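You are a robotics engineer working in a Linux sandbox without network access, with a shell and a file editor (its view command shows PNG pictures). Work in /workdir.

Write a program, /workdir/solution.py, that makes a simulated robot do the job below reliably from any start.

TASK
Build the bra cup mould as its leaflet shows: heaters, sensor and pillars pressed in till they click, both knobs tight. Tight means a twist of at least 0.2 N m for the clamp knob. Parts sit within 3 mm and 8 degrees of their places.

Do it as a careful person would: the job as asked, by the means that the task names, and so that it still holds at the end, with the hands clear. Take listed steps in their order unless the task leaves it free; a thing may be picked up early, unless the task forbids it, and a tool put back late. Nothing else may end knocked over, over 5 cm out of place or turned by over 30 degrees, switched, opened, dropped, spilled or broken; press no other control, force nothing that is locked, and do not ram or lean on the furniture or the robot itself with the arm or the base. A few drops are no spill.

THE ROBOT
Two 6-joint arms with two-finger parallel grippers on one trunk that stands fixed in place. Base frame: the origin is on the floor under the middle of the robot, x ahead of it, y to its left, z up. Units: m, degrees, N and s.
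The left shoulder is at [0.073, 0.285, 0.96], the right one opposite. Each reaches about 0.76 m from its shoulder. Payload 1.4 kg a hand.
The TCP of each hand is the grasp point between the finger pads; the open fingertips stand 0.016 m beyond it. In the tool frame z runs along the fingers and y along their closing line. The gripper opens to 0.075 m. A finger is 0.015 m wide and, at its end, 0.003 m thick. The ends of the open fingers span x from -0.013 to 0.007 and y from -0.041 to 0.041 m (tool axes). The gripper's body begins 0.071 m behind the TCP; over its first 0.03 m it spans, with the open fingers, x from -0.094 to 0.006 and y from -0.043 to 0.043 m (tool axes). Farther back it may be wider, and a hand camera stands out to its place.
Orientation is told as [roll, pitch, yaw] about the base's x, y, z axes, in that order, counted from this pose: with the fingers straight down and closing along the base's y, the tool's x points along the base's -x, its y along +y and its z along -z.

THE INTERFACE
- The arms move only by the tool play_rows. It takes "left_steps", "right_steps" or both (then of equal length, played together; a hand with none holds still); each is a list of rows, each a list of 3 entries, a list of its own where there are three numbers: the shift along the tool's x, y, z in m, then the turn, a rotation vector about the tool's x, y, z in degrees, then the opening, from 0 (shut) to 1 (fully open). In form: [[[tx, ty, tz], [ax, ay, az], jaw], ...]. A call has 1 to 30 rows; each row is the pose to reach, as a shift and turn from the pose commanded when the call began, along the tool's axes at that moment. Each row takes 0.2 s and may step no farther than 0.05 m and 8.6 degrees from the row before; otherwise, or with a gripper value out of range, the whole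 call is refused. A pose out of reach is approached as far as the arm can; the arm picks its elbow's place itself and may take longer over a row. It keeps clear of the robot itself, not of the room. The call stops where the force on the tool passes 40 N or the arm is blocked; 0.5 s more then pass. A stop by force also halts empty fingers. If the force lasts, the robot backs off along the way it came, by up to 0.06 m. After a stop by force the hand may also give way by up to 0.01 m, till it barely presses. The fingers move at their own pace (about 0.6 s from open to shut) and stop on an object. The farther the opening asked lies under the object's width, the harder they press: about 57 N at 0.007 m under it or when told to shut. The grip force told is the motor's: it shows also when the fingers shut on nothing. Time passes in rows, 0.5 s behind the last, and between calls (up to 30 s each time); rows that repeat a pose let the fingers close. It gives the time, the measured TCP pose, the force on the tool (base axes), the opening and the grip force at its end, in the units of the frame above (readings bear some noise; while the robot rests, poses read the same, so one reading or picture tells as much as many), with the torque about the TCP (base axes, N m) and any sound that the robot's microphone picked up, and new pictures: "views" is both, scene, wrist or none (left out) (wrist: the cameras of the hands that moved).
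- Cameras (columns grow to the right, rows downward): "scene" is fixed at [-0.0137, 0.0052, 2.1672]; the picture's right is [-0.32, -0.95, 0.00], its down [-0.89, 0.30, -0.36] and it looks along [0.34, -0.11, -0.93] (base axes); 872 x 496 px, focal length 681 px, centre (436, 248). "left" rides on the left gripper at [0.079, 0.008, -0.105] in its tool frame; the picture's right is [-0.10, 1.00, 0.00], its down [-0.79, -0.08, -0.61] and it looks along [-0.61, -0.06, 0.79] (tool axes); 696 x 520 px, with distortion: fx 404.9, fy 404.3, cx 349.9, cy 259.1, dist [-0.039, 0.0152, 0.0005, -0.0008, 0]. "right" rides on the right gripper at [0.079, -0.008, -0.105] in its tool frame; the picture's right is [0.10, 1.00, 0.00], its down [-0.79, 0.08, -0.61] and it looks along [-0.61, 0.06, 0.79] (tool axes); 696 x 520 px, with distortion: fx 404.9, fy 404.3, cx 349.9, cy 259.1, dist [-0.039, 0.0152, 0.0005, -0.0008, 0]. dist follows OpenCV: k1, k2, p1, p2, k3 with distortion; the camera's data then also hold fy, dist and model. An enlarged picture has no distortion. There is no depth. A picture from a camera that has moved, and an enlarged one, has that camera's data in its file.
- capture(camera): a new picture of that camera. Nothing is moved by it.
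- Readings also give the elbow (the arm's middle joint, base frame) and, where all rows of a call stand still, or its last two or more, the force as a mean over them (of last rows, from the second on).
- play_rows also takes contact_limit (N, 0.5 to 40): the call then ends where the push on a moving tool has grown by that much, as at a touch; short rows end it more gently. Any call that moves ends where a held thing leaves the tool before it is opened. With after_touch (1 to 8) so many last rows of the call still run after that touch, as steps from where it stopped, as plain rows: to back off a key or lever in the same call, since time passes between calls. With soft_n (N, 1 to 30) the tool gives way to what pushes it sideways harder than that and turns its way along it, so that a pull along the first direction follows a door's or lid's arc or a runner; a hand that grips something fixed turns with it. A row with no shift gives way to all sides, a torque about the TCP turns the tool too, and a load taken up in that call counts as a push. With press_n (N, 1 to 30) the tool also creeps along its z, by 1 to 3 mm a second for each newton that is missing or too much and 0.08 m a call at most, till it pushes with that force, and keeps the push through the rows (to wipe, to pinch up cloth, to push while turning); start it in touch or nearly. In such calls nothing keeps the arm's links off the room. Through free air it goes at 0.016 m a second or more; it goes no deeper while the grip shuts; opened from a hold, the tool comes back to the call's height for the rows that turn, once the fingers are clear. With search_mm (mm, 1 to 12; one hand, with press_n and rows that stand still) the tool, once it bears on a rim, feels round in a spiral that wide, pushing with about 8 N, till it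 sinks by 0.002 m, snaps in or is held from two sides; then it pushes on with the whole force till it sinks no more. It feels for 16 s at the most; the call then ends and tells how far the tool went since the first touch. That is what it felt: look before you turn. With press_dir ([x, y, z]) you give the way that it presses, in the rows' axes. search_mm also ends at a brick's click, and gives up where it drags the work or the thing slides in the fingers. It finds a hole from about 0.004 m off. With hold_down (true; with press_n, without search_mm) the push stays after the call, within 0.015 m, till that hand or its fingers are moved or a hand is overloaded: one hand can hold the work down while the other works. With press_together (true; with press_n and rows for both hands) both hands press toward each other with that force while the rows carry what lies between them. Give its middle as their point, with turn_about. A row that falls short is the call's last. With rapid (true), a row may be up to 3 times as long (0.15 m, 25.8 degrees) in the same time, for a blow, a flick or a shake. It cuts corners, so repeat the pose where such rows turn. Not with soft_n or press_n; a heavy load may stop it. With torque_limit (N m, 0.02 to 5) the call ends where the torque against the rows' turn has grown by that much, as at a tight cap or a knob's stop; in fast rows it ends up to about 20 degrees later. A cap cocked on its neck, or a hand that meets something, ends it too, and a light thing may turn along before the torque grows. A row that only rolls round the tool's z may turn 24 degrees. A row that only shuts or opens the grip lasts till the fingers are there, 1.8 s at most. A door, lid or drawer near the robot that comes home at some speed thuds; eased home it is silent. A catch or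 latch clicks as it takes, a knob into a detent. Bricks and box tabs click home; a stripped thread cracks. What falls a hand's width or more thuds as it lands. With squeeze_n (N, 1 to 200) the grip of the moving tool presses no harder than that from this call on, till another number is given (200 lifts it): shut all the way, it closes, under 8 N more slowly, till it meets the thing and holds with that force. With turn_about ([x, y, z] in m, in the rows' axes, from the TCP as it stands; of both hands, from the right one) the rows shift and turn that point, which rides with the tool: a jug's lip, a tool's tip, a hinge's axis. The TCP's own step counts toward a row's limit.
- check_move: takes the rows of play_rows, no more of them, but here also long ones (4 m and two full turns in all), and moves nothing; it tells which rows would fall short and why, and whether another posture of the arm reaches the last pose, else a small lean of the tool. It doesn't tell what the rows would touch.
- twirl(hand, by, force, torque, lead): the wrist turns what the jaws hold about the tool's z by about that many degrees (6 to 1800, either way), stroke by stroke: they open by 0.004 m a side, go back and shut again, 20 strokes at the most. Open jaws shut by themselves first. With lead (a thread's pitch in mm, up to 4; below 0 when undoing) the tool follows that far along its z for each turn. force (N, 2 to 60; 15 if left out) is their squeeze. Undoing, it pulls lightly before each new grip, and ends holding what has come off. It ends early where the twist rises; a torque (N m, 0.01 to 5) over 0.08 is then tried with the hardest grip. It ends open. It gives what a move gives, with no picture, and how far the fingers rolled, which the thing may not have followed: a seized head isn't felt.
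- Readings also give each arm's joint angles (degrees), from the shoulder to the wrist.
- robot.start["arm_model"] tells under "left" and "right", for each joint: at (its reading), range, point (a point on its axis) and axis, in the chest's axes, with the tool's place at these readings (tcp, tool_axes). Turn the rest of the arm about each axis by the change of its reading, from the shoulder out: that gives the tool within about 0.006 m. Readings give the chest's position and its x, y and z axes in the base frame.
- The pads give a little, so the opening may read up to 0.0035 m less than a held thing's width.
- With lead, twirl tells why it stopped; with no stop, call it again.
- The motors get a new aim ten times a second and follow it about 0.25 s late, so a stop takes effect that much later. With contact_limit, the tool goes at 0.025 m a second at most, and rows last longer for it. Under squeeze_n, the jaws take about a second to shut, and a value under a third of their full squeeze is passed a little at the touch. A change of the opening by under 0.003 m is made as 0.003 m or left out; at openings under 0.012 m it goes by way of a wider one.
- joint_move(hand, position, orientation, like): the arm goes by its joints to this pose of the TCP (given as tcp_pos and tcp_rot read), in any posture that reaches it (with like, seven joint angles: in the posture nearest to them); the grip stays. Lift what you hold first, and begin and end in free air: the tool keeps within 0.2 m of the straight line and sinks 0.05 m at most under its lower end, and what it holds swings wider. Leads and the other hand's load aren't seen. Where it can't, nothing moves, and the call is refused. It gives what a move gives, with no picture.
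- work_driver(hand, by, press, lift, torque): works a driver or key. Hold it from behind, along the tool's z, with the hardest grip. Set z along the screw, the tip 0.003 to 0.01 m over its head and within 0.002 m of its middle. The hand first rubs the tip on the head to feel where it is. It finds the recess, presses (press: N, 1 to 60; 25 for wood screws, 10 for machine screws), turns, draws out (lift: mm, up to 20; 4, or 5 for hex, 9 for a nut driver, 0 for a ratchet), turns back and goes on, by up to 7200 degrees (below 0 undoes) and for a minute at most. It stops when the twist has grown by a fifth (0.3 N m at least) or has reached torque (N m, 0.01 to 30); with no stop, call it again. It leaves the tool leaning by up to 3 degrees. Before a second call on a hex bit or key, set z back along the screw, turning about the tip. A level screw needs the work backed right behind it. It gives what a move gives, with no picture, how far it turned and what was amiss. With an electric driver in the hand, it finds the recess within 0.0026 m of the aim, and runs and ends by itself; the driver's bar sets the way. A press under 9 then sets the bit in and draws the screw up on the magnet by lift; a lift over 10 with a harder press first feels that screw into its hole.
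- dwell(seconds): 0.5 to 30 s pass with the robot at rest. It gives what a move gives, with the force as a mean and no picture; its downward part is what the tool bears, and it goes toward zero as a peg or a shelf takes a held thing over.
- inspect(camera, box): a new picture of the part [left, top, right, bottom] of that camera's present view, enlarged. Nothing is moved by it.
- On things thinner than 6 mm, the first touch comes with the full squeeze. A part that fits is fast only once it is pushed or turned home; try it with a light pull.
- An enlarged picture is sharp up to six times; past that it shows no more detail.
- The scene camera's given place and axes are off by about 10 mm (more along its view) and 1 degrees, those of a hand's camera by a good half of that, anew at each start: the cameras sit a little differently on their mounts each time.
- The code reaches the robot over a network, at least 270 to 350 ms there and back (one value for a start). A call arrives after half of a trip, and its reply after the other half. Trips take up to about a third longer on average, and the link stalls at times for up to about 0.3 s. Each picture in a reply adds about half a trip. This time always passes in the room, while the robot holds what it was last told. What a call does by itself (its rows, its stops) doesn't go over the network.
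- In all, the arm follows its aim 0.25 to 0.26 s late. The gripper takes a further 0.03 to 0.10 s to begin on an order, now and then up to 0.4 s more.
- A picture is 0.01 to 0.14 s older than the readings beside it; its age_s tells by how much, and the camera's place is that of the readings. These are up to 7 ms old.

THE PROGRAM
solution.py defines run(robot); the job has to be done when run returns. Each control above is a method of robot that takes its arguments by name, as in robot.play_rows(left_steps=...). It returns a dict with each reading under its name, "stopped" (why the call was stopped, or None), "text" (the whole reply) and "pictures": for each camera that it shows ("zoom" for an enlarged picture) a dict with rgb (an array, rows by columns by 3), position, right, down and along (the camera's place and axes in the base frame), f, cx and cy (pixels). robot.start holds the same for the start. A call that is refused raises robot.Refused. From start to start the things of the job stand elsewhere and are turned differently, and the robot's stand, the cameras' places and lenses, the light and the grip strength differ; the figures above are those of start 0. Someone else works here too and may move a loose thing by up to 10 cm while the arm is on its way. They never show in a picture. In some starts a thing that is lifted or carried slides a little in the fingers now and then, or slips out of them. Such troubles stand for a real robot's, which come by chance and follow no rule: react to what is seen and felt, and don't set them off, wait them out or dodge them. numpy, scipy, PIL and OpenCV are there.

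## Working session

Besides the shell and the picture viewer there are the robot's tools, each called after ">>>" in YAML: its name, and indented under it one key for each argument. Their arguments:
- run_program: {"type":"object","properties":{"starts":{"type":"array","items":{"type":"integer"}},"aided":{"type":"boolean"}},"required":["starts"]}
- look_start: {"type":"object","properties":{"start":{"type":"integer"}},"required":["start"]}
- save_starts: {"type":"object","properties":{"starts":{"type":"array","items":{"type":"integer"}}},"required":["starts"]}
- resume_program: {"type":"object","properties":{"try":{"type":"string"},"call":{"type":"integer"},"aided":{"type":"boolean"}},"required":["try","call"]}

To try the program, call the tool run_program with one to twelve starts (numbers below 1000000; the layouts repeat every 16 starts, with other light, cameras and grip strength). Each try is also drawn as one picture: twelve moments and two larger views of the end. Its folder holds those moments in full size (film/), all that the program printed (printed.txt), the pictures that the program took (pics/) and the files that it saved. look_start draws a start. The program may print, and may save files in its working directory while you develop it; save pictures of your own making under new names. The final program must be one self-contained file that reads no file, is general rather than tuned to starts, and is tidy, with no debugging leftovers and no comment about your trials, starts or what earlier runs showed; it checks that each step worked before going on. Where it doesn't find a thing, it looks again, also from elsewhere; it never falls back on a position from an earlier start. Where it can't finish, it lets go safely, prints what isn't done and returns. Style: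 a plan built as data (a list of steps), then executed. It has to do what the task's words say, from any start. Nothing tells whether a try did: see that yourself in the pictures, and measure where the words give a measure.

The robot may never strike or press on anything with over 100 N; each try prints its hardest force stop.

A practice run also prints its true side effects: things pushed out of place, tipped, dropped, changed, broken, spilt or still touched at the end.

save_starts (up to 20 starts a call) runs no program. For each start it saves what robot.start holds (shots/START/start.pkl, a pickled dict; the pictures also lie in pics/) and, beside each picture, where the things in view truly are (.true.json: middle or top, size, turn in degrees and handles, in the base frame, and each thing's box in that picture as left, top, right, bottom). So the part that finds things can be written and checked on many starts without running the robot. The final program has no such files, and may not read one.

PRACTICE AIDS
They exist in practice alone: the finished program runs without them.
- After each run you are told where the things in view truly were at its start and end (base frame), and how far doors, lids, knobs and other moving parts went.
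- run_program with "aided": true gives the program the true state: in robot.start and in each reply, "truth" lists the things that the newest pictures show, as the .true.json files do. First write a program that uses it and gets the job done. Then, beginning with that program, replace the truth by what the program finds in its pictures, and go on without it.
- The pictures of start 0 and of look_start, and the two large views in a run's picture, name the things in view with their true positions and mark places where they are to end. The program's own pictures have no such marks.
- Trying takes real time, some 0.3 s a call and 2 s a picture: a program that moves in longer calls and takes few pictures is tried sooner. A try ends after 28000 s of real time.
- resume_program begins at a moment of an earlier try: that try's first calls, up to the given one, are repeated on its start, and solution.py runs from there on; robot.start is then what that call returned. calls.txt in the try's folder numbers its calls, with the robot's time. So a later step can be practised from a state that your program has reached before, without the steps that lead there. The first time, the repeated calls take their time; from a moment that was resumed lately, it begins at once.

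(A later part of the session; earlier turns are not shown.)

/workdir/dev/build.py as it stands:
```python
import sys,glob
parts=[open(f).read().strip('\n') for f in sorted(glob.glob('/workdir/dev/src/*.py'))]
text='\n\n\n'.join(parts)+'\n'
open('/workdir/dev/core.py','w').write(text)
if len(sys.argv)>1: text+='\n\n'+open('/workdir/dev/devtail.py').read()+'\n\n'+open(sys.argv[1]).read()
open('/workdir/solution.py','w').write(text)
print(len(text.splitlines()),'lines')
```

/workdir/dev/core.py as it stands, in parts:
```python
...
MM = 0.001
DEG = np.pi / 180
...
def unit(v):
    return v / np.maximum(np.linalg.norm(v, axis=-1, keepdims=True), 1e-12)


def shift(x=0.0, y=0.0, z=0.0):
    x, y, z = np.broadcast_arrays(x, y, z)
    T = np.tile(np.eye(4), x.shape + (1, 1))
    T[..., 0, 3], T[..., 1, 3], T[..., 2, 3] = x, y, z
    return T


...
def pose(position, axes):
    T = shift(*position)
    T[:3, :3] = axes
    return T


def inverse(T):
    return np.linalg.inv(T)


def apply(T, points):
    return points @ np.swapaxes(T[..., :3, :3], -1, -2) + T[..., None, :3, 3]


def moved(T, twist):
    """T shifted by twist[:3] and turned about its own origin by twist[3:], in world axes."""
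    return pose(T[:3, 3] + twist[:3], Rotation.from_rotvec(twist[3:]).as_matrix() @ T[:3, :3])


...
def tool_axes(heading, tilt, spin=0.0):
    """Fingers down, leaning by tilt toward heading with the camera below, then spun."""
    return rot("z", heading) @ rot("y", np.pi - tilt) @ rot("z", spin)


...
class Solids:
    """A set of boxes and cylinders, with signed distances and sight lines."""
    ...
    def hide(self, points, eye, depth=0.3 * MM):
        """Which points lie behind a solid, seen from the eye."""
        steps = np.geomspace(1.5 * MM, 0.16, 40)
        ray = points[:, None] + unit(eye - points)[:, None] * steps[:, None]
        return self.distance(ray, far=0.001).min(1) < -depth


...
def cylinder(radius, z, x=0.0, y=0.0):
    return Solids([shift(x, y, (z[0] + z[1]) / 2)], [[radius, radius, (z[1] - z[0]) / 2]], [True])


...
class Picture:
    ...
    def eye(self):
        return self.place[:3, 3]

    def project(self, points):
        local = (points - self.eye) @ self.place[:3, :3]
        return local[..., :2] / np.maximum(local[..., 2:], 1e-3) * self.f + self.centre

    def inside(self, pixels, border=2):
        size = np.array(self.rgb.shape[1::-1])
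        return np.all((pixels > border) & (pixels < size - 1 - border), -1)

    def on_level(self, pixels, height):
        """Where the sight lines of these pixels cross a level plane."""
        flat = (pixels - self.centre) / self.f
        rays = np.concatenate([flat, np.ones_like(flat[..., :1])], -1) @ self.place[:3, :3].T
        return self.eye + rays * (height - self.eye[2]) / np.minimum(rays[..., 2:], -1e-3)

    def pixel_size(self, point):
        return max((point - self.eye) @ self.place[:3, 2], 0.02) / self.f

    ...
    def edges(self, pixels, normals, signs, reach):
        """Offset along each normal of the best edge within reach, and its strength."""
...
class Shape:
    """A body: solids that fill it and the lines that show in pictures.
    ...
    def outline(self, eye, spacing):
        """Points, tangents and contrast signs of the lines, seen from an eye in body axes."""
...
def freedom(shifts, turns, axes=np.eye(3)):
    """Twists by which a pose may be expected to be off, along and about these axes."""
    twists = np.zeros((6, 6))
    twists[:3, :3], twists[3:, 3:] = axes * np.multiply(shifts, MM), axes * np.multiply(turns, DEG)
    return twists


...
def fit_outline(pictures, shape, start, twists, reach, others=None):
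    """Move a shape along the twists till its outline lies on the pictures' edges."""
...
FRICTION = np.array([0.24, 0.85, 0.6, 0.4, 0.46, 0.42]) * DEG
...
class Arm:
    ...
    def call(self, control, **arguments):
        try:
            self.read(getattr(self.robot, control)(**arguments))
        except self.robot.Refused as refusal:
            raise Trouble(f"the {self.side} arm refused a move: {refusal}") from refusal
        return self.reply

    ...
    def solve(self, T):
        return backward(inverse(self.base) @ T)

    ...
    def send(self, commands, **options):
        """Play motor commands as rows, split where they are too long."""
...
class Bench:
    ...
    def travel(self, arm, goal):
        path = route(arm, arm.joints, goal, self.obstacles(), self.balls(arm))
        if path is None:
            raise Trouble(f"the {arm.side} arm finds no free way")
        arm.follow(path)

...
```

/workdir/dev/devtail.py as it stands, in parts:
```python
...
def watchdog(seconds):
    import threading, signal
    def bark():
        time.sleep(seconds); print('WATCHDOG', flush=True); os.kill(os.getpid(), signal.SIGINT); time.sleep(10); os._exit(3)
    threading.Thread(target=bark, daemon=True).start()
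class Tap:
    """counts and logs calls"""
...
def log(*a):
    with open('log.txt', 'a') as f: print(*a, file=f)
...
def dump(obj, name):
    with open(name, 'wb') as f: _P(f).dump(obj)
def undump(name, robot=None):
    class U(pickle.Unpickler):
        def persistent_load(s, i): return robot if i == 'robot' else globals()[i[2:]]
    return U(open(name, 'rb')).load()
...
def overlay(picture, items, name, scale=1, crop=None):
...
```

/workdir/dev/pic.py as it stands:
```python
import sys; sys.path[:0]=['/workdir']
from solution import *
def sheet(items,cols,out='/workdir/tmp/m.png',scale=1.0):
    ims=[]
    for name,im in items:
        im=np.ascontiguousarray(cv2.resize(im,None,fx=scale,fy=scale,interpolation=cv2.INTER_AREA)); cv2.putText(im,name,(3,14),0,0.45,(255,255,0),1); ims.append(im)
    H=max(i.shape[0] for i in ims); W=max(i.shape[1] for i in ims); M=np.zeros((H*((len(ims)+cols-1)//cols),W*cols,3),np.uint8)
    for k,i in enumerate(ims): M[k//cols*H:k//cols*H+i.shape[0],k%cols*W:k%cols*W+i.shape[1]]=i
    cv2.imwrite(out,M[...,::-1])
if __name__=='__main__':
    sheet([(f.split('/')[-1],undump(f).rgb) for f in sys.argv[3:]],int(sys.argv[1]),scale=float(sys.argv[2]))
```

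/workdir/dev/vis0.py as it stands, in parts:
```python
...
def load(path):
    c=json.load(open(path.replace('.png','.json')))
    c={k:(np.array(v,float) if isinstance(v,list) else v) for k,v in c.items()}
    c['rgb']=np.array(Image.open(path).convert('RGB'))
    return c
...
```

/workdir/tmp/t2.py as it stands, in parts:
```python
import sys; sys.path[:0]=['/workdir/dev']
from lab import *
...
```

View /workdir/tmp/m0.png

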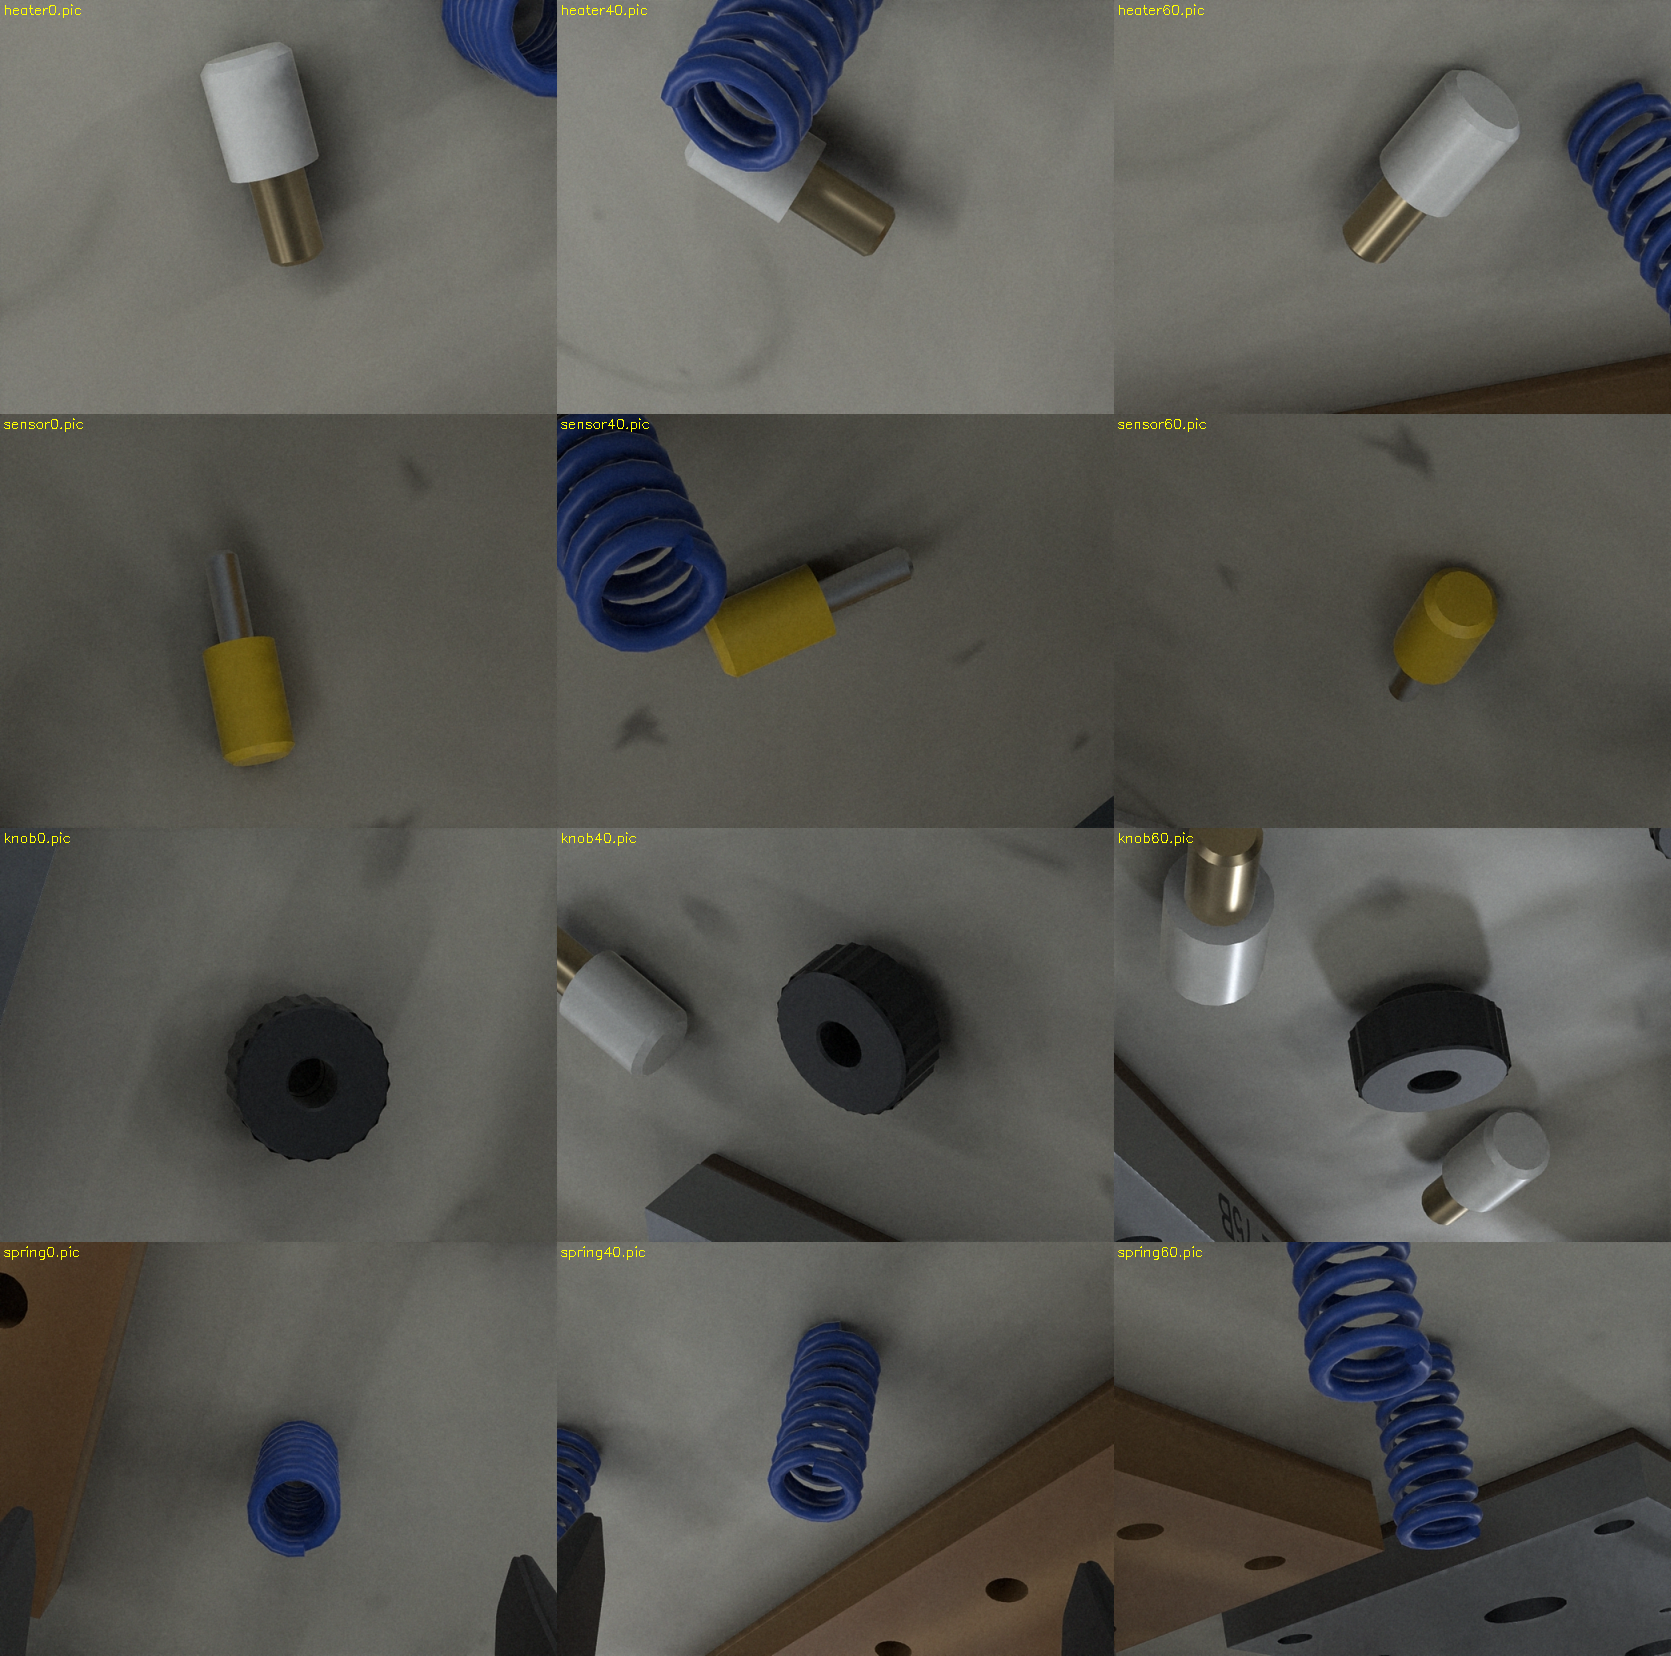

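View /workdir/tmp/m1.png

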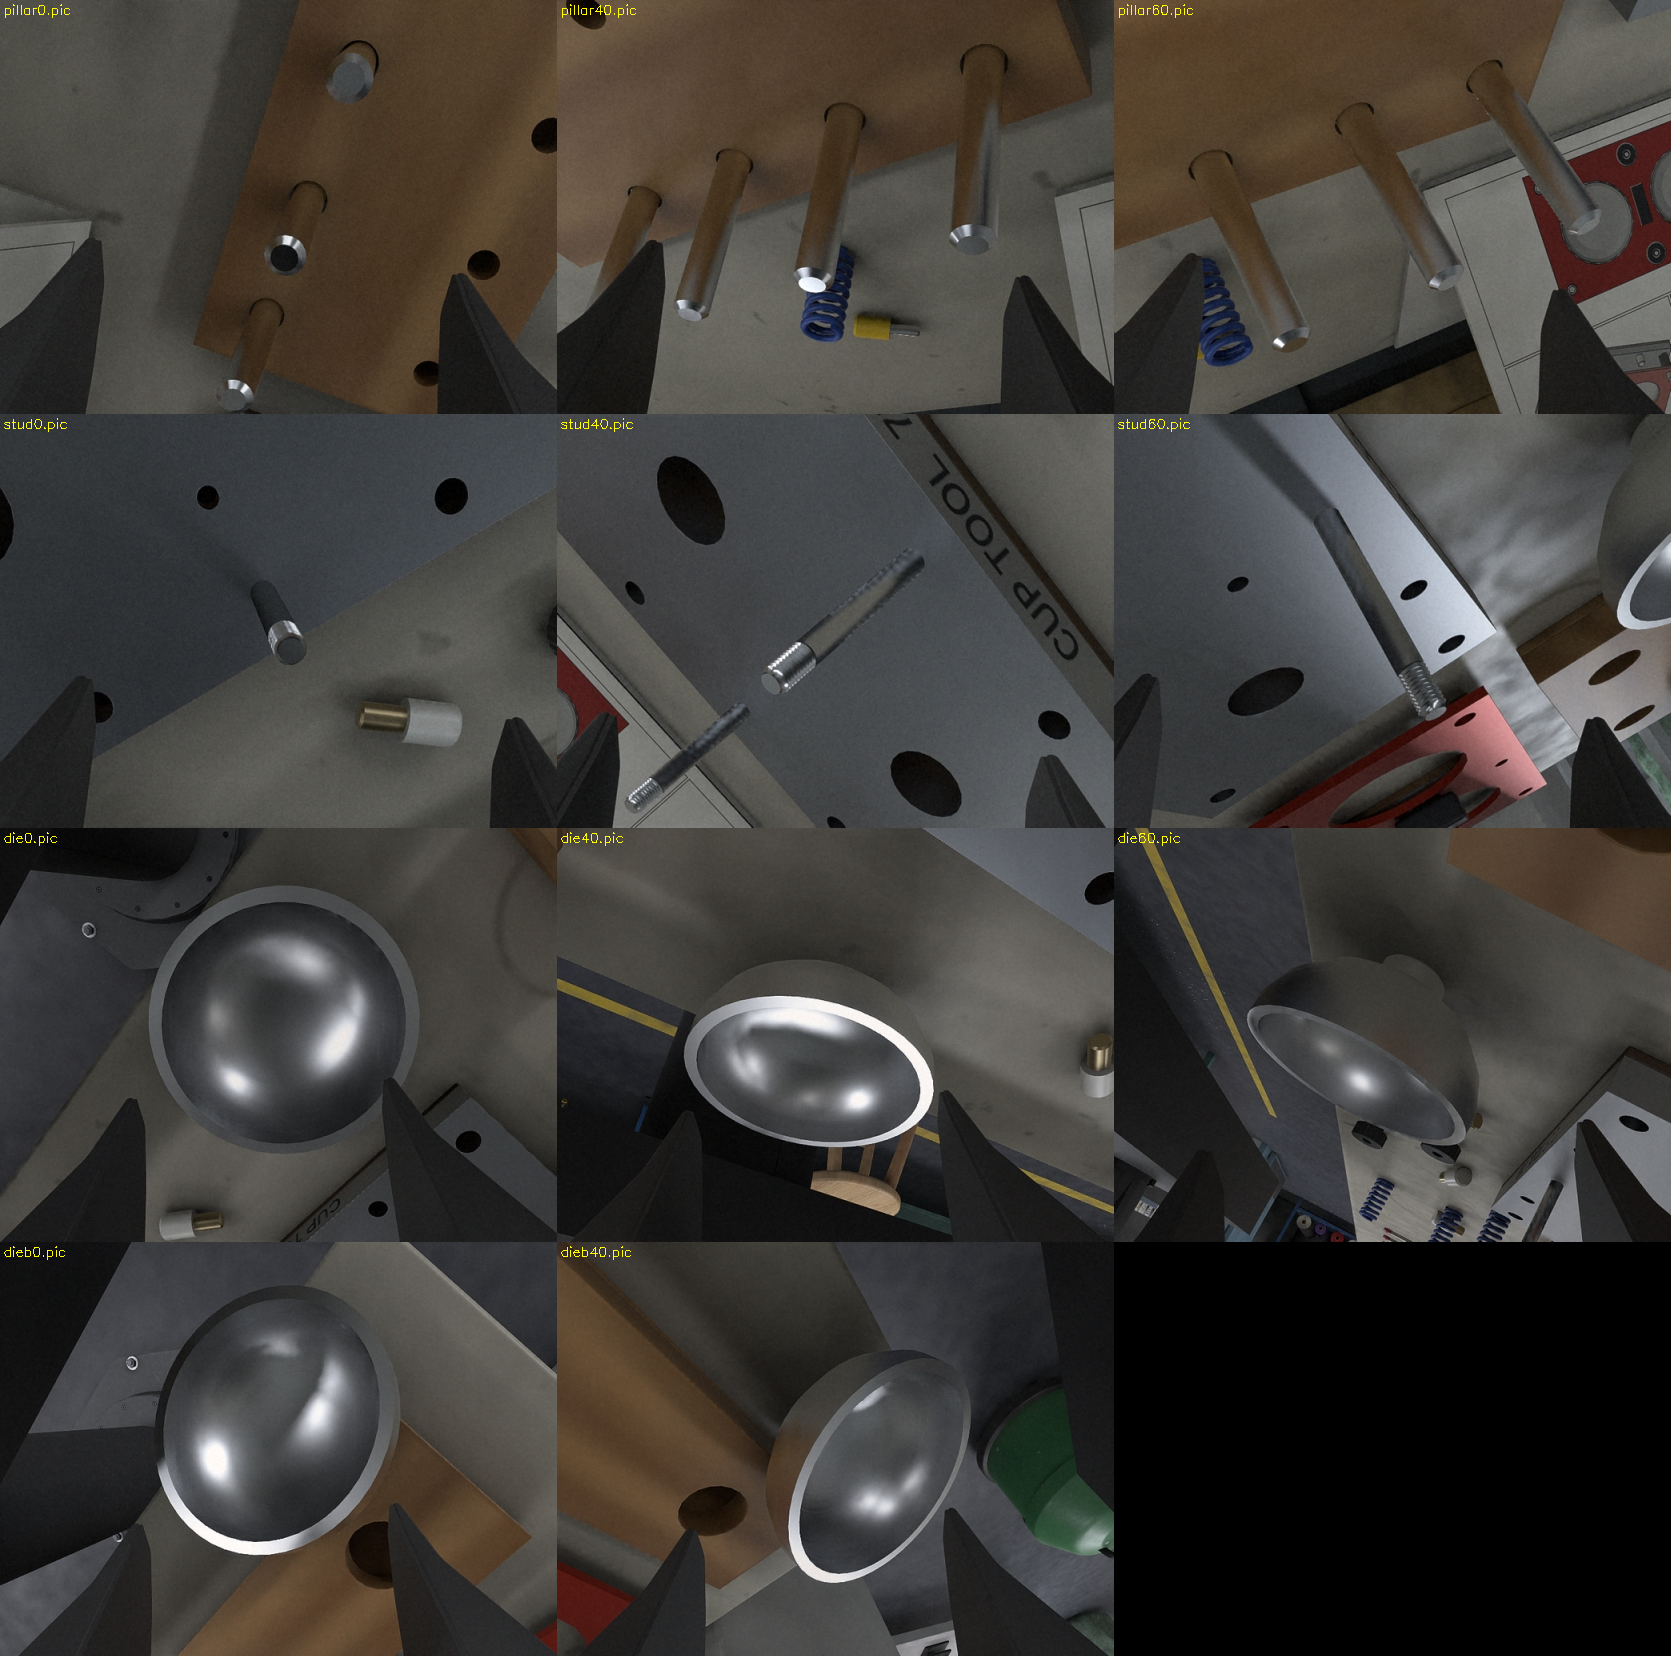

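View /workdir/tmp/m.png

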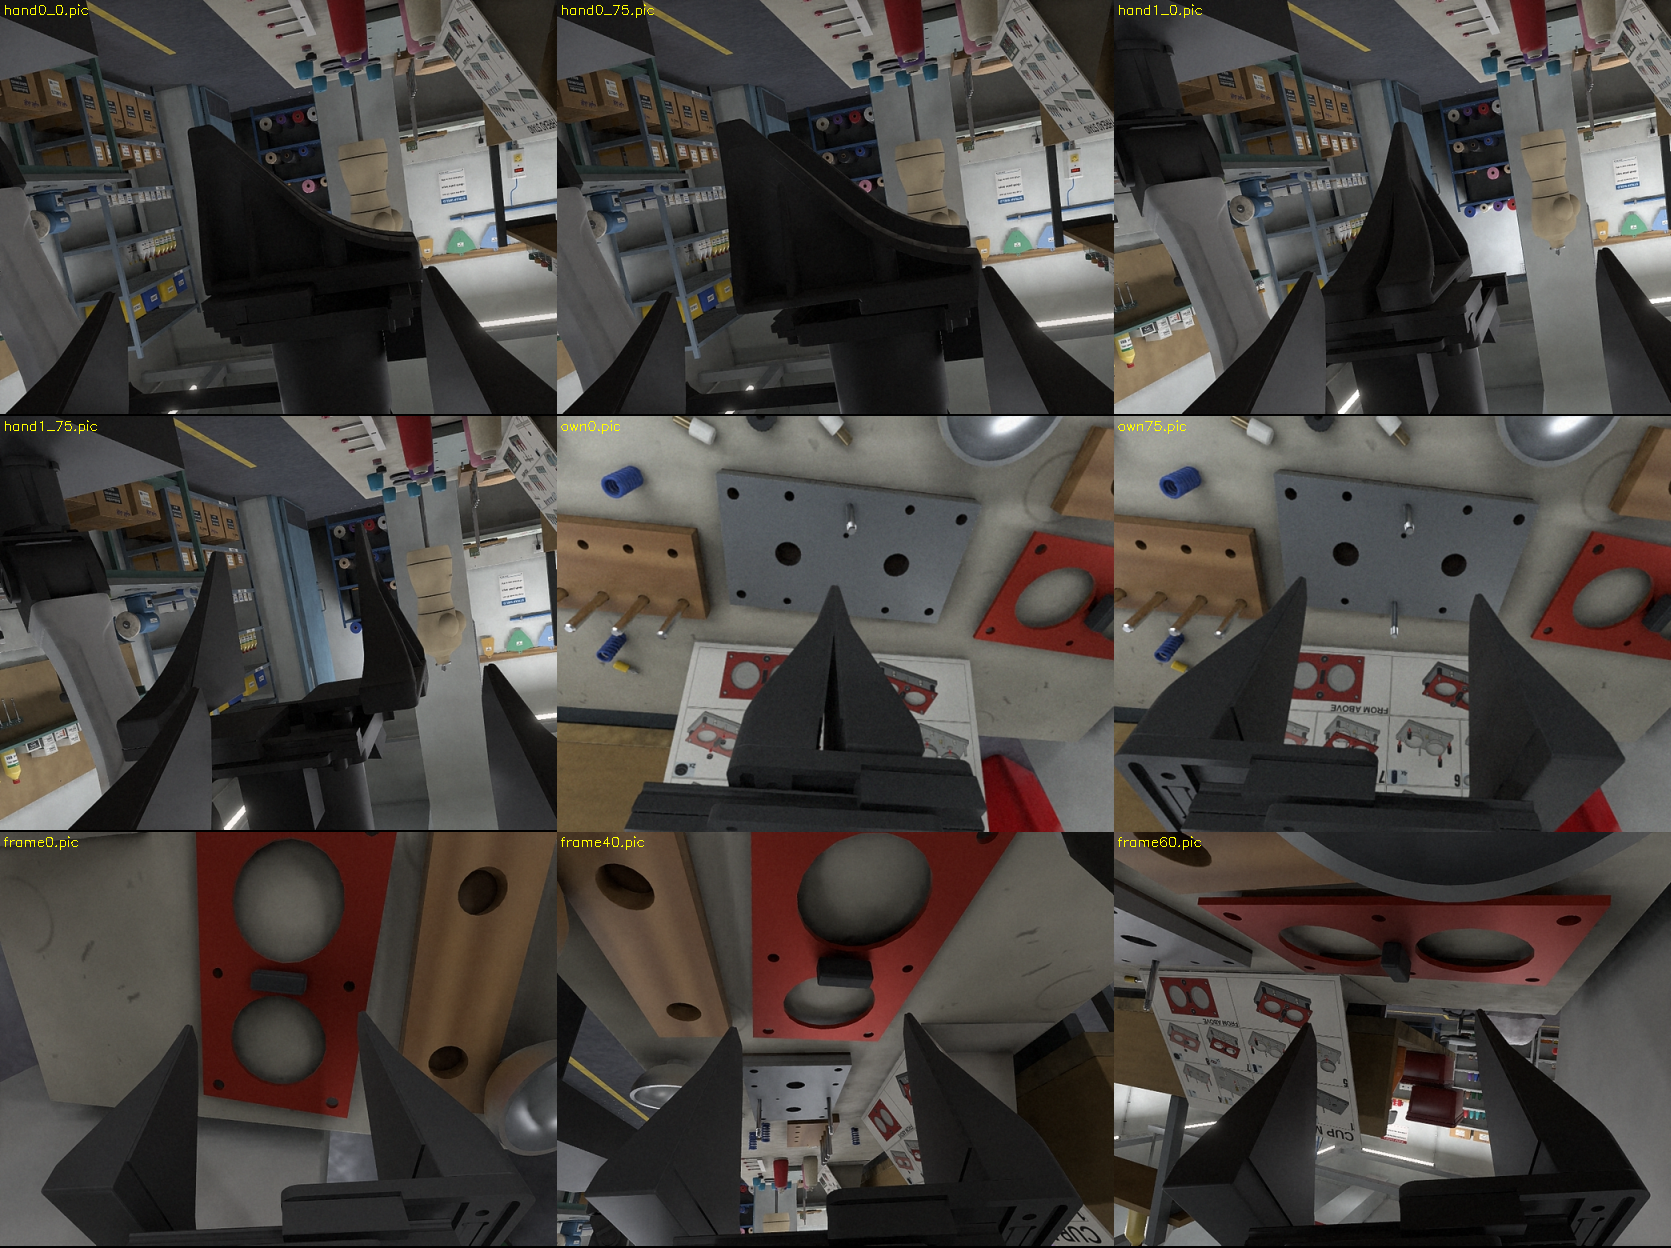

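```bash
cd /workdir; cat > dev/exp3.py <<'EOF'
def run(robot):
    watchdog(900)
    tap = Tap(robot, 70); B = undump('/workdir/runs/011_start13/cp70.pkl', tap); R, L = B.arms['right'], B.arms['left']
    T = shift(0.45, -0.2, 0.93) @ tool_axes(0.3, 10 * DEG); B.travel(R, R.solve(T)); c0 = R.command.copy(); D = []
    def go(d, tag, pre=()):
        R.send(np.array([c0 + np.array(p) * DEG for p in list(pre) + [d]])); D.append((tag, (R.command - c0) / DEG, (R.motors - c0) / DEG, R.reply['right_wrist_force']))
    one = np.ones(6)
    for x in np.r_[np.arange(0, 2.01, .2), np.arange(1.8, -2.01, -.2), np.arange(-1.8, 1.01, .2)]: go(x * one, 'tri')
    for i in range(3): R.call('dwell', seconds=2.0); D.append(('dwell', (R.command - c0) / DEG, (R.motors - c0) / DEG, R.reply['right_wrist_force']))
    for x in (3, 0, -3, 0, 3, 0, -3, 0): go(x * one, 'big')
    rng = np.random.default_rng(0)
    for k in range(6):
        s = rng.choice([-1, 1], 6); go(2 * s, 'away')
        go(0 * one, 'dither', [FRICTION / DEG * s * a * (-1) ** i for i, a in enumerate(np.linspace(2.0, 0.5, 10)) for _ in range(1 + k % 2)])
    pickle.dump(D, open('hyst.pkl', 'wb'))
    for d in D: log(d[0], '%.1f' % d[1][1], d[2], d[3])
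EOF
python3 dev/build.py dev/exp3.py; python3 -c "import solution"
```

```text
860 lines
```

>>> resume_program:
  try: "011_start13"
  call: 70
  aided: true

```text
start 13: the program ran to its end; ended at 293 s after 70 calls; force stops 0; side effects: none; picture: runs/013_start13/film.png
truly, at the start (base frame, m): die spring middle [0.342, -0.397, 0.763], turned -179.0 degrees; die spring middle [0.613, -0.398, 0.763], turned 108.0 degrees; die spring middle [0.263, -0.427, 0.763], turned -54.0 degrees; die spring middle [0.378, -0.316, 0.763], turned 125.0 degrees; cup die middle [0.254, 0.343, 0.771], turned 87.0 degrees; cup die middle [0.267, 0.024, 0.768], turned -114.0 degrees; clamp frame middle [0.474, 0.259, 0.766], turned -94.0 degrees; guide pillar middle [0.524, -0.282, 0.787], turned -90.0 degrees; guide pillar middle [0.524, -0.332, 0.787], turned -90.0 degrees; guide pillar middle [0.524, -0.382, 0.787], turned -90.0 degrees; guide pillar middle [0.525, -0.432, 0.787], turned -90.0 degrees; heater cartridge middle [0.343, -0.444, 0.748], turned -104.0 degrees; heater cartridge middle [0.309, -0.107, 0.748], turned -39.0 degrees; heater cartridge middle [0.51, -0.56, 0.748], turned 134.0 degrees; heater cartridge middle [0.324, -0.243, 0.748], turned 158.0 degrees; heat sensor middle [0.676, -0.402, 0.746], turned -30.0 degrees
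truly, at the end (base frame, m): die spring middle [0.342, -0.397, 0.763], turned -179.0 degrees; die spring middle [0.613, -0.398, 0.763], turned 108.0 degrees; die spring middle [0.263, -0.427, 0.763], turned -54.0 degrees; die spring middle [0.378, -0.316, 0.763], turned 125.0 degrees; cup die middle [0.254, 0.343, 0.771], turned 87.0 degrees; cup die middle [0.267, 0.024, 0.768], turned -114.0 degrees; clamp frame middle [0.474, 0.259, 0.766], turned -94.0 degrees; guide pillar middle [0.524, -0.282, 0.787], turned -90.0 degrees; guide pillar middle [0.524, -0.332, 0.787], turned -90.0 degrees; guide pillar middle [0.524, -0.382, 0.787], turned -90.0 degrees; guide pillar middle [0.525, -0.432, 0.787], turned -90.0 degrees; heater cartridge middle [0.343, -0.444, 0.748], turned -104.0 degrees; heater cartridge middle [0.309, -0.107, 0.748], turned -39.0 degrees; heater cartridge middle [0.51, -0.56, 0.748], turned 134.0 degrees; heater cartridge middle [0.324, -0.243, 0.748], turned 158.0 degrees; heat sensor middle [0.676, -0.402, 0.746], turned -30.0 degrees
```

```bash
cd /workdir; grep -v '^   #' runs/013_start13/log.txt | sed 's/\] \[.*/]/'
```

```text
tri 0.0 [-0.42 -0.63  0.13  0.15  0.23  0.22]
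tri 0.2 [-0.04 -0.61  0.19  0.13  0.24  0.29]
tri 0.4 [ 0.28 -0.15  0.15  0.2   0.38  0.46]
tri 0.6 [0.28 0.29 0.32 0.59 0.33 0.41]
tri 0.8 [0.55 0.27 0.47 0.57 0.34 0.48]
tri 1.0 [0.68 0.31 0.65 0.68 0.55 0.51]
tri 1.2 [0.97 0.78 0.74 1.13 0.77 1.04]
tri 1.4 [1.07 0.8  0.77 1.28 0.91 0.98]
tri 1.6 [1.2  1.13 1.07 1.79 0.93 1.01]
tri 1.8 [1.26 1.11 1.51 1.78 1.06 1.32]
tri 2.0 [1.58 1.12 1.82 1.86 1.57 1.34]
tri 1.8 [1.57 1.15 1.89 1.65 1.57 1.34]
tri 1.6 [1.55 1.19 1.91 1.64 1.51 1.32]
tri 1.4 [1.37 1.17 1.82 1.65 1.47 1.34]
tri 1.2 [1.27 1.14 1.76 1.49 1.46 1.29]
tri 1.0 [1.25 1.1  1.31 1.43 1.46 1.27]
tri 0.8 [1.15 1.12 1.23 1.2  1.24 1.21]
tri 0.6 [0.75 1.11 0.97 1.21 1.02 1.02]
tri 0.4 [0.66 1.04 0.73 1.02 0.83 0.63]
tri 0.2 [0.37 1.02 0.58 0.59 0.61 0.5 ]
tri 0.0 [0.26 0.9  0.51 0.34 0.45 0.48]
tri -0.2 [0.08 0.7  0.51 0.24 0.25 0.06]
tri -0.4 [0.09 0.36 0.32 0.12 0.29 0.12]
tri -0.6 [-0.26  0.24 -0.1  -0.22 -0.17 -0.27]
tri -0.8 [-0.53  0.17 -0.28 -0.37 -0.43 -0.29]
tri -1.0 [-0.56  0.03 -0.71 -0.6  -0.45 -0.65]
tri -1.2 [-0.85 -0.16 -0.74 -0.72 -0.65 -0.59]
tri -1.4 [-1.11 -0.45 -1.22 -0.89 -0.96 -1.18]
tri -1.6 [-1.33 -0.61 -1.5  -0.9  -1.04 -1.2 ]
tri -1.8 [-1.71 -0.67 -1.56 -1.02 -1.48 -1.72]
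tri -2.0 [-1.71 -0.83 -1.93 -1.38 -1.44 -1.65]
tri -1.8 [-1.73 -0.91 -1.98 -1.66 -1.46 -1.67]
tri -1.6 [-1.65 -0.96 -1.92 -1.72 -1.47 -1.64]
tri -1.4 [-1.34 -0.94 -1.35 -1.61 -1.33 -1.59]
tri -1.2 [-1.45 -0.96 -1.1  -1.64 -1.42 -1.61]
tri -1.0 [-1.24 -0.87 -1.06 -1.18 -1.24 -1.25]
tri -0.8 [-1.15 -0.89 -0.88 -1.14 -1.17 -1.17]
tri -0.6 [-0.82 -0.87 -0.91 -0.78 -1.04 -1.04]
tri -0.4 [-0.72 -0.89 -0.45 -0.72 -0.97 -0.66]
tri -0.2 [-0.35 -0.8  -0.1  -0.63 -0.47 -0.3 ]
tri 0.0 [-0.14 -0.78  0.1  -0.61 -0.14 -0.24]
tri 0.2 [-0.04 -0.63  0.13 -0.28 -0.18 -0.2 ]
tri 0.4 [ 0.16 -0.47  0.44 -0.27 -0.02  0.19]
tri 0.6 [ 0.36 -0.29  0.76 -0.22  0.09  0.14]
tri 0.8 [0.59 0.22 0.77 0.21 0.36 0.71]
tri 1.0 [0.79 0.2  1.09 0.21 0.57 0.71]
dwell 1.0 [0.84 0.23 1.13 0.28 0.57 0.71]
dwell 1.0 [0.85 0.26 1.1  0.33 0.57 0.72]
dwell 1.0 [0.86 0.25 1.14 0.31 0.58 0.73]
big 3.0 [2.76 2.44 2.57 2.5  2.65 2.52]
big 0.0 [0.07 1.12 0.38 0.35 0.33 0.24]
big -3.0 [-2.62 -1.75 -2.84 -2.42 -2.37 -2.51]
big 0.0 [-0.24 -0.57 -1.02 -0.1  -0.35 -0.58]
big 3.0 [2.65 2.26 2.25 2.88 2.46 2.6 ]
big 0.0 [0.55 1.35 0.22 0.63 0.65 0.42]
big -3.0 [-2.93 -2.25 -2.16 -2.59 -2.43 -2.8 ]
big 0.0 [-0.11 -0.91 -0.03 -0.7  -0.22 -0.31]
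away 2.0 [ 1.65  1.42  1.74 -1.89 -1.56 -1.8 ]
dither 0.0 [ 0.09  0.1  -0.    0.16  0.13  0.12]
away -2.0 [-1.85 -1.09 -1.04  1.26  1.52  1.47]
dither 0.0 [ 0.37  0.24 -0.    0.27  0.15  0.21]
away 2.0 [1.87 1.26 0.89 2.04 1.79 1.73]
dither 0.0 [ 0.04  0.24  0.06 -0.2   0.16 -0.02]
away 2.0 [ 1.74  1.14 -1.27  1.63  1.55 -1.42]
dither 0.0 [-0.12  0.    0.48 -0.23  0.06 -0.08]
away 2.0 [-1.5   1.2   1.9  -2.16  1.79  1.86]
dither 0.0 [-0.26  0.26  0.37 -0.27 -0.15 -0.12]
away -2.0 [ 1.74 -0.98 -1.23  1.52 -1.45  1.61]
dither 0.0 [ 0.08  0.05 -0.05  0.2   0.08  0.12]
```

```bash
cd /workdir; cat > dev/dims.py <<'EOF'
import sys; sys.path[:0]=['/workdir','/workdir/dev']
from pic import *
import glob
def lathe(rings,sides,solids): return Shape(sum((cylinder(r*MM,(a*MM,b*MM)) for a,b,r in solids),Solids()),rings=[(0,0,z*MM,r*MM,0) for z,r in rings],sides=[(0,0,a*MM,b*MM,r*MM) for a,b,r in sides])
def measure(name,make,p0,T0,files,reach=3*MM,free=(4,4,4,8,8,8),sig=1.0,crop=230):
    pics=[undump(f) for f in files]; names=list(p0); p=np.array([p0[k] for k in names],float); pp=p.copy()
    mk=lambda p:make(**dict(zip(names,p)))
    T=T0
    for _ in range(2): T=fit_outline(pics,mk(p),T,freedom(free[:3],free[3:]),reach).pose
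    off=np.zeros((len(pics),3)); n=len(p)
    for it in range(14):
        A=[];b=[]
        for k,pic in enumerate(pics):
            def px(p,tw):
                Tk=moved(T,np.r_[off[k],0,0,0]+tw); P,t,s=mk(p).outline(apply(inverse(T),pic.eye[None])[0],sp); return apply(Tk,P),t@Tk[:3,:3].T,s,Tk
            sp=3*pic.pixel_size(T[:3,3]); P,t,s,Tk=px(p,np.zeros(6)); u=pic.project(P); nr=unit(pic.project(P+1e-4*t)-u)[:,::-1]*[-1,1]
            ok=pic.inside(u,4)&~mk(p).solids.at(Tk).hide(P,pic.eye)&~pic.screen.hide(P,pic.eye,-0.9*MM)
            w=max(2,(1.5 if it<5 else 0.7 if it<9 else 0.3)*MM/pic.pixel_size(T[:3,3])); g,st=pic.edges(u,nr,s,w)
            J=np.zeros((len(u),n+6+3*len(pics)))
            for i in range(n): J[:,i]=((pic.project(px(p+np.eye(n)[i]*1e-4,np.zeros(6))[0])-u)*nr).sum(1)/1e-4
            for i in range(6): J[:,n+i]=((pic.project(px(p,np.eye(6)[i]*1e-6)[0])-u)*nr).sum(1)/1e-6*(MM if i<3 else DEG)
            J[:,n+6+3*k:n+9+3*k]=J[:,n:n+3]
            wt=ok*np.clip(st/0.03,0,1)/(1+(g/(0.5*w))**2)/(0.4*w); A.append(J*wt[:,None]); b.append(g*wt)
        pr=np.r_[np.full(n,1/sig),np.full(6,0.2),np.full(3*len(pics),1/0.4)]
        d=np.linalg.lstsq(np.r_[np.concatenate(A),np.diag(pr)],np.r_[np.concatenate(b),-pr*np.r_[p-pp,np.zeros(6),off.ravel()/MM]],rcond=None)[0]
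        p+=d[:n]; T=moved(T,d[n:n+6]*np.repeat([MM,DEG],3)); off+=d[n+6:].reshape(-1,3)*MM
    print(name,{k:round(float(v),2) for k,v in zip(names,p)},'pos',T[:3,3]*1000,'axis',T[:3,2],'off',np.abs(off).max()*1000)
    out=[]
    for k,pic in enumerate(pics): overlay(pic,[(mk(p),moved(T,np.r_[off[k],0,0,0]))],'/workdir/tmp/o.png',1,crop); out.append((name,cv2.imread('/workdir/tmp/o.png')[...,::-1]))
    return out
if __name__=='__main__':
    d='runs/012_start13/'; F=lambda n,k=(0,40,60):[d+f'{n}{i}.pic' for i in k]; out=[]
    def peg(R,H,c,r,L,e): return lathe([(0,R),(H-c,R),(H,R-c),(-L+e,r),(-L,r-e)],[(0,H-c,R),(-L+e,0,r)],[(0,H-c,R),(0,H,R-c),(-L+e,0,r),(-L,0,r-e)])
    def at(f,u,z): return undump(d+f+'.pic').on_level(np.array(u)/0.8,z)
    def lying(a,b): z=unit(b-a); return pose(a,np.c_[Z,np.cross(z,Z),z])
    out+=measure('heater',peg,dict(R=8,H=22,c=1.5,r=4.8,L=15,e=1),lying(at('heater0',(274,165),.748),at('heater0',(246,58),.748)),F('heater',(0,60)))
    out+=measure('sensor',peg,dict(R=6.5,H=21,c=1.5,r=2.8,L=16,e=1),lying(at('sensor0',(239,232),.7465),at('sensor0',(259,340),.7465)),F('sensor'))
    def knob(R,H,c,h,b,r): return lathe([(H,R-c),(h,R),(H,b),(0,r)],[(h,H-c,R)],[(h,H-c,R),(h,H,R-c),(0,h,r)])
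    p=at('knob0',(312,254),.754); out+=measure('knob',knob,dict(R=13,H=14,c=0.5,h=3,b=4,r=9),shift(p[0],p[1],.74),F('knob'),free=(3,3,1,1,1,1))
    def spring(R,r,H,w): return lathe([(H-w,R),(H-w,r),(w,R)],[(w,H-w,R)],[(w,H-w,R)])
    p=at('spring0',(294,268),.785); out+=measure('spring',spring,dict(R=10,r=6.8,H=46,w=1.5),shift(p[0],p[1],.74),F('spring',(0,40)),free=(3,3,1,1,1,1))
    def pillar(R,c,H,b): return lathe([(H-c,R),(H,R-c),(0,b)],[(0,H-c,R)],[(0,H-c,R),(0,H,R-c)])
    p=at('pillar0',(286,257),.83); out+=measure('pillar',pillar,dict(R=6,c=2,H=65,b=6.8),shift(p[0],p[1],.765),F('pillar',(0,40)),free=(3,3,1,1,1,1))
    sheet(out,4,scale=0.85)
EOF
python3 dev/dims.py; python3 - <<'EOF'
import json
for s in (13,0,3):
    for t in json.load(open(f'/workdir/shots/{s}/pics/000_scene.true.json'))['things']:
        if t['name'] in('cup die','clamp frame') or s==13 and t['name'] in ('heat sensor',): print(s,{k:v for k,v in t.items() if k!='box'})
EOF
```

```text
heater {'R': 8.03, 'H': 20.13, 'c': 1.56, 'r': 5.01, 'L': 16.82, 'e': 0.94} pos [ 356.58 -441.37  746.46] axis [-0.97  0.26 -0.  ] off 0.6186437437190436
sensor {'R': 6.47, 'H': 20.01, 'c': 1.53, 'r': 3.0, 'L': 16.71, 'e': 0.95} pos [ 688.19 -400.03  746.44] axis [-0.5  -0.86 -0.01] off 1.0277982599656244
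knob {'R': 13.92, 'H': 14.23, 'c': 0.35, 'h': 4.6, 'b': 4.3, 'r': 8.93} pos [ 320.28 -172.59  739.66] axis [ 0. -0.  1.] off 0.8650352227673804
spring {'R': 10.11, 'r': 6.54, 'H': 45.91, 'w': 1.67} pos [ 391.37 -310.3   741.45] axis [ 0.01 -0.02  1.  ] off 0.2771674444722441
pillar {'R': 5.95, 'c': 2.01, 'H': 67.21, 'b': 7.12} pos [ 536.59 -329.5   762.08] axis [0. 0. 1.] off 0.2294324877342019
13 {'name': 'cup die', 'centre': [0.254, 0.343, 0.771], 'size': [0.104, 0.101, 0.056], 'yaw': 87.0, 'tilt': 20, 'foot_top_z': [0.724, 0.818]}
13 {'name': 'cup die', 'centre': [0.267, 0.024, 0.768], 'size': [0.104, 0.101, 0.056], 'yaw': -114.0, 'tilt': 0, 'foot_top_z': [0.74, 0.796]}
13 {'name': 'clamp frame', 'centre': [0.474, 0.259, 0.766], 'size': [0.276, 0.16, 0.028], 'yaw': -94.0, 'tilt': 0, 'foot_top_z': [0.752, 0.78]}
13 {'name': 'heat sensor', 'centre': [0.676, -0.402, 0.746], 'size': [0.013, 0.013, 0.037], 'yaw': -30.0, 'tilt': 90, 'foot_top_z': [0.74, 0.753]}
0 {'name': 'cup die', 'centre': [0.377, 0.274, 0.769], 'size': [0.104, 0.101, 0.056], 'yaw': -96.0, 'tilt': 7, 'foot_top_z': [0.735, 0.804]}
0 {'name': 'cup die', 'centre': [0.336, 0.057, 0.77], 'size': [0.104, 0.101, 0.056], 'yaw': -179.0, 'tilt': 43, 'foot_top_z': [0.7, 0.839]}
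0 {'name': 'clamp frame', 'centre': [0.55, 0.125, 0.766], 'size': [0.276, 0.16, 0.028], 'yaw': -90.0, 'tilt': 0, 'foot_top_z': [0.752, 0.78]}
3 {'name': 'cup die', 'centre': [0.327, 0.232, 0.78], 'size': [0.104, 0.101, 0.056], 'yaw': -92.0, 'tilt': 0, 'foot_top_z': [0.752, 0.808]}
3 {'name': 'cup die', 'centre': [0.323, 0.092, 0.78], 'size': [0.104, 0.101, 0.056], 'yaw': -92.0, 'tilt': 0, 'foot_top_z': [0.752, 0.808]}
3 {'name': 'clamp frame', 'centre': [0.591, 0.331, 0.766], 'size': [0.276, 0.16, 0.028], 'yaw': -21.0, 'tilt': 0, 'foot_top_z': [0.752, 0.78]}
```

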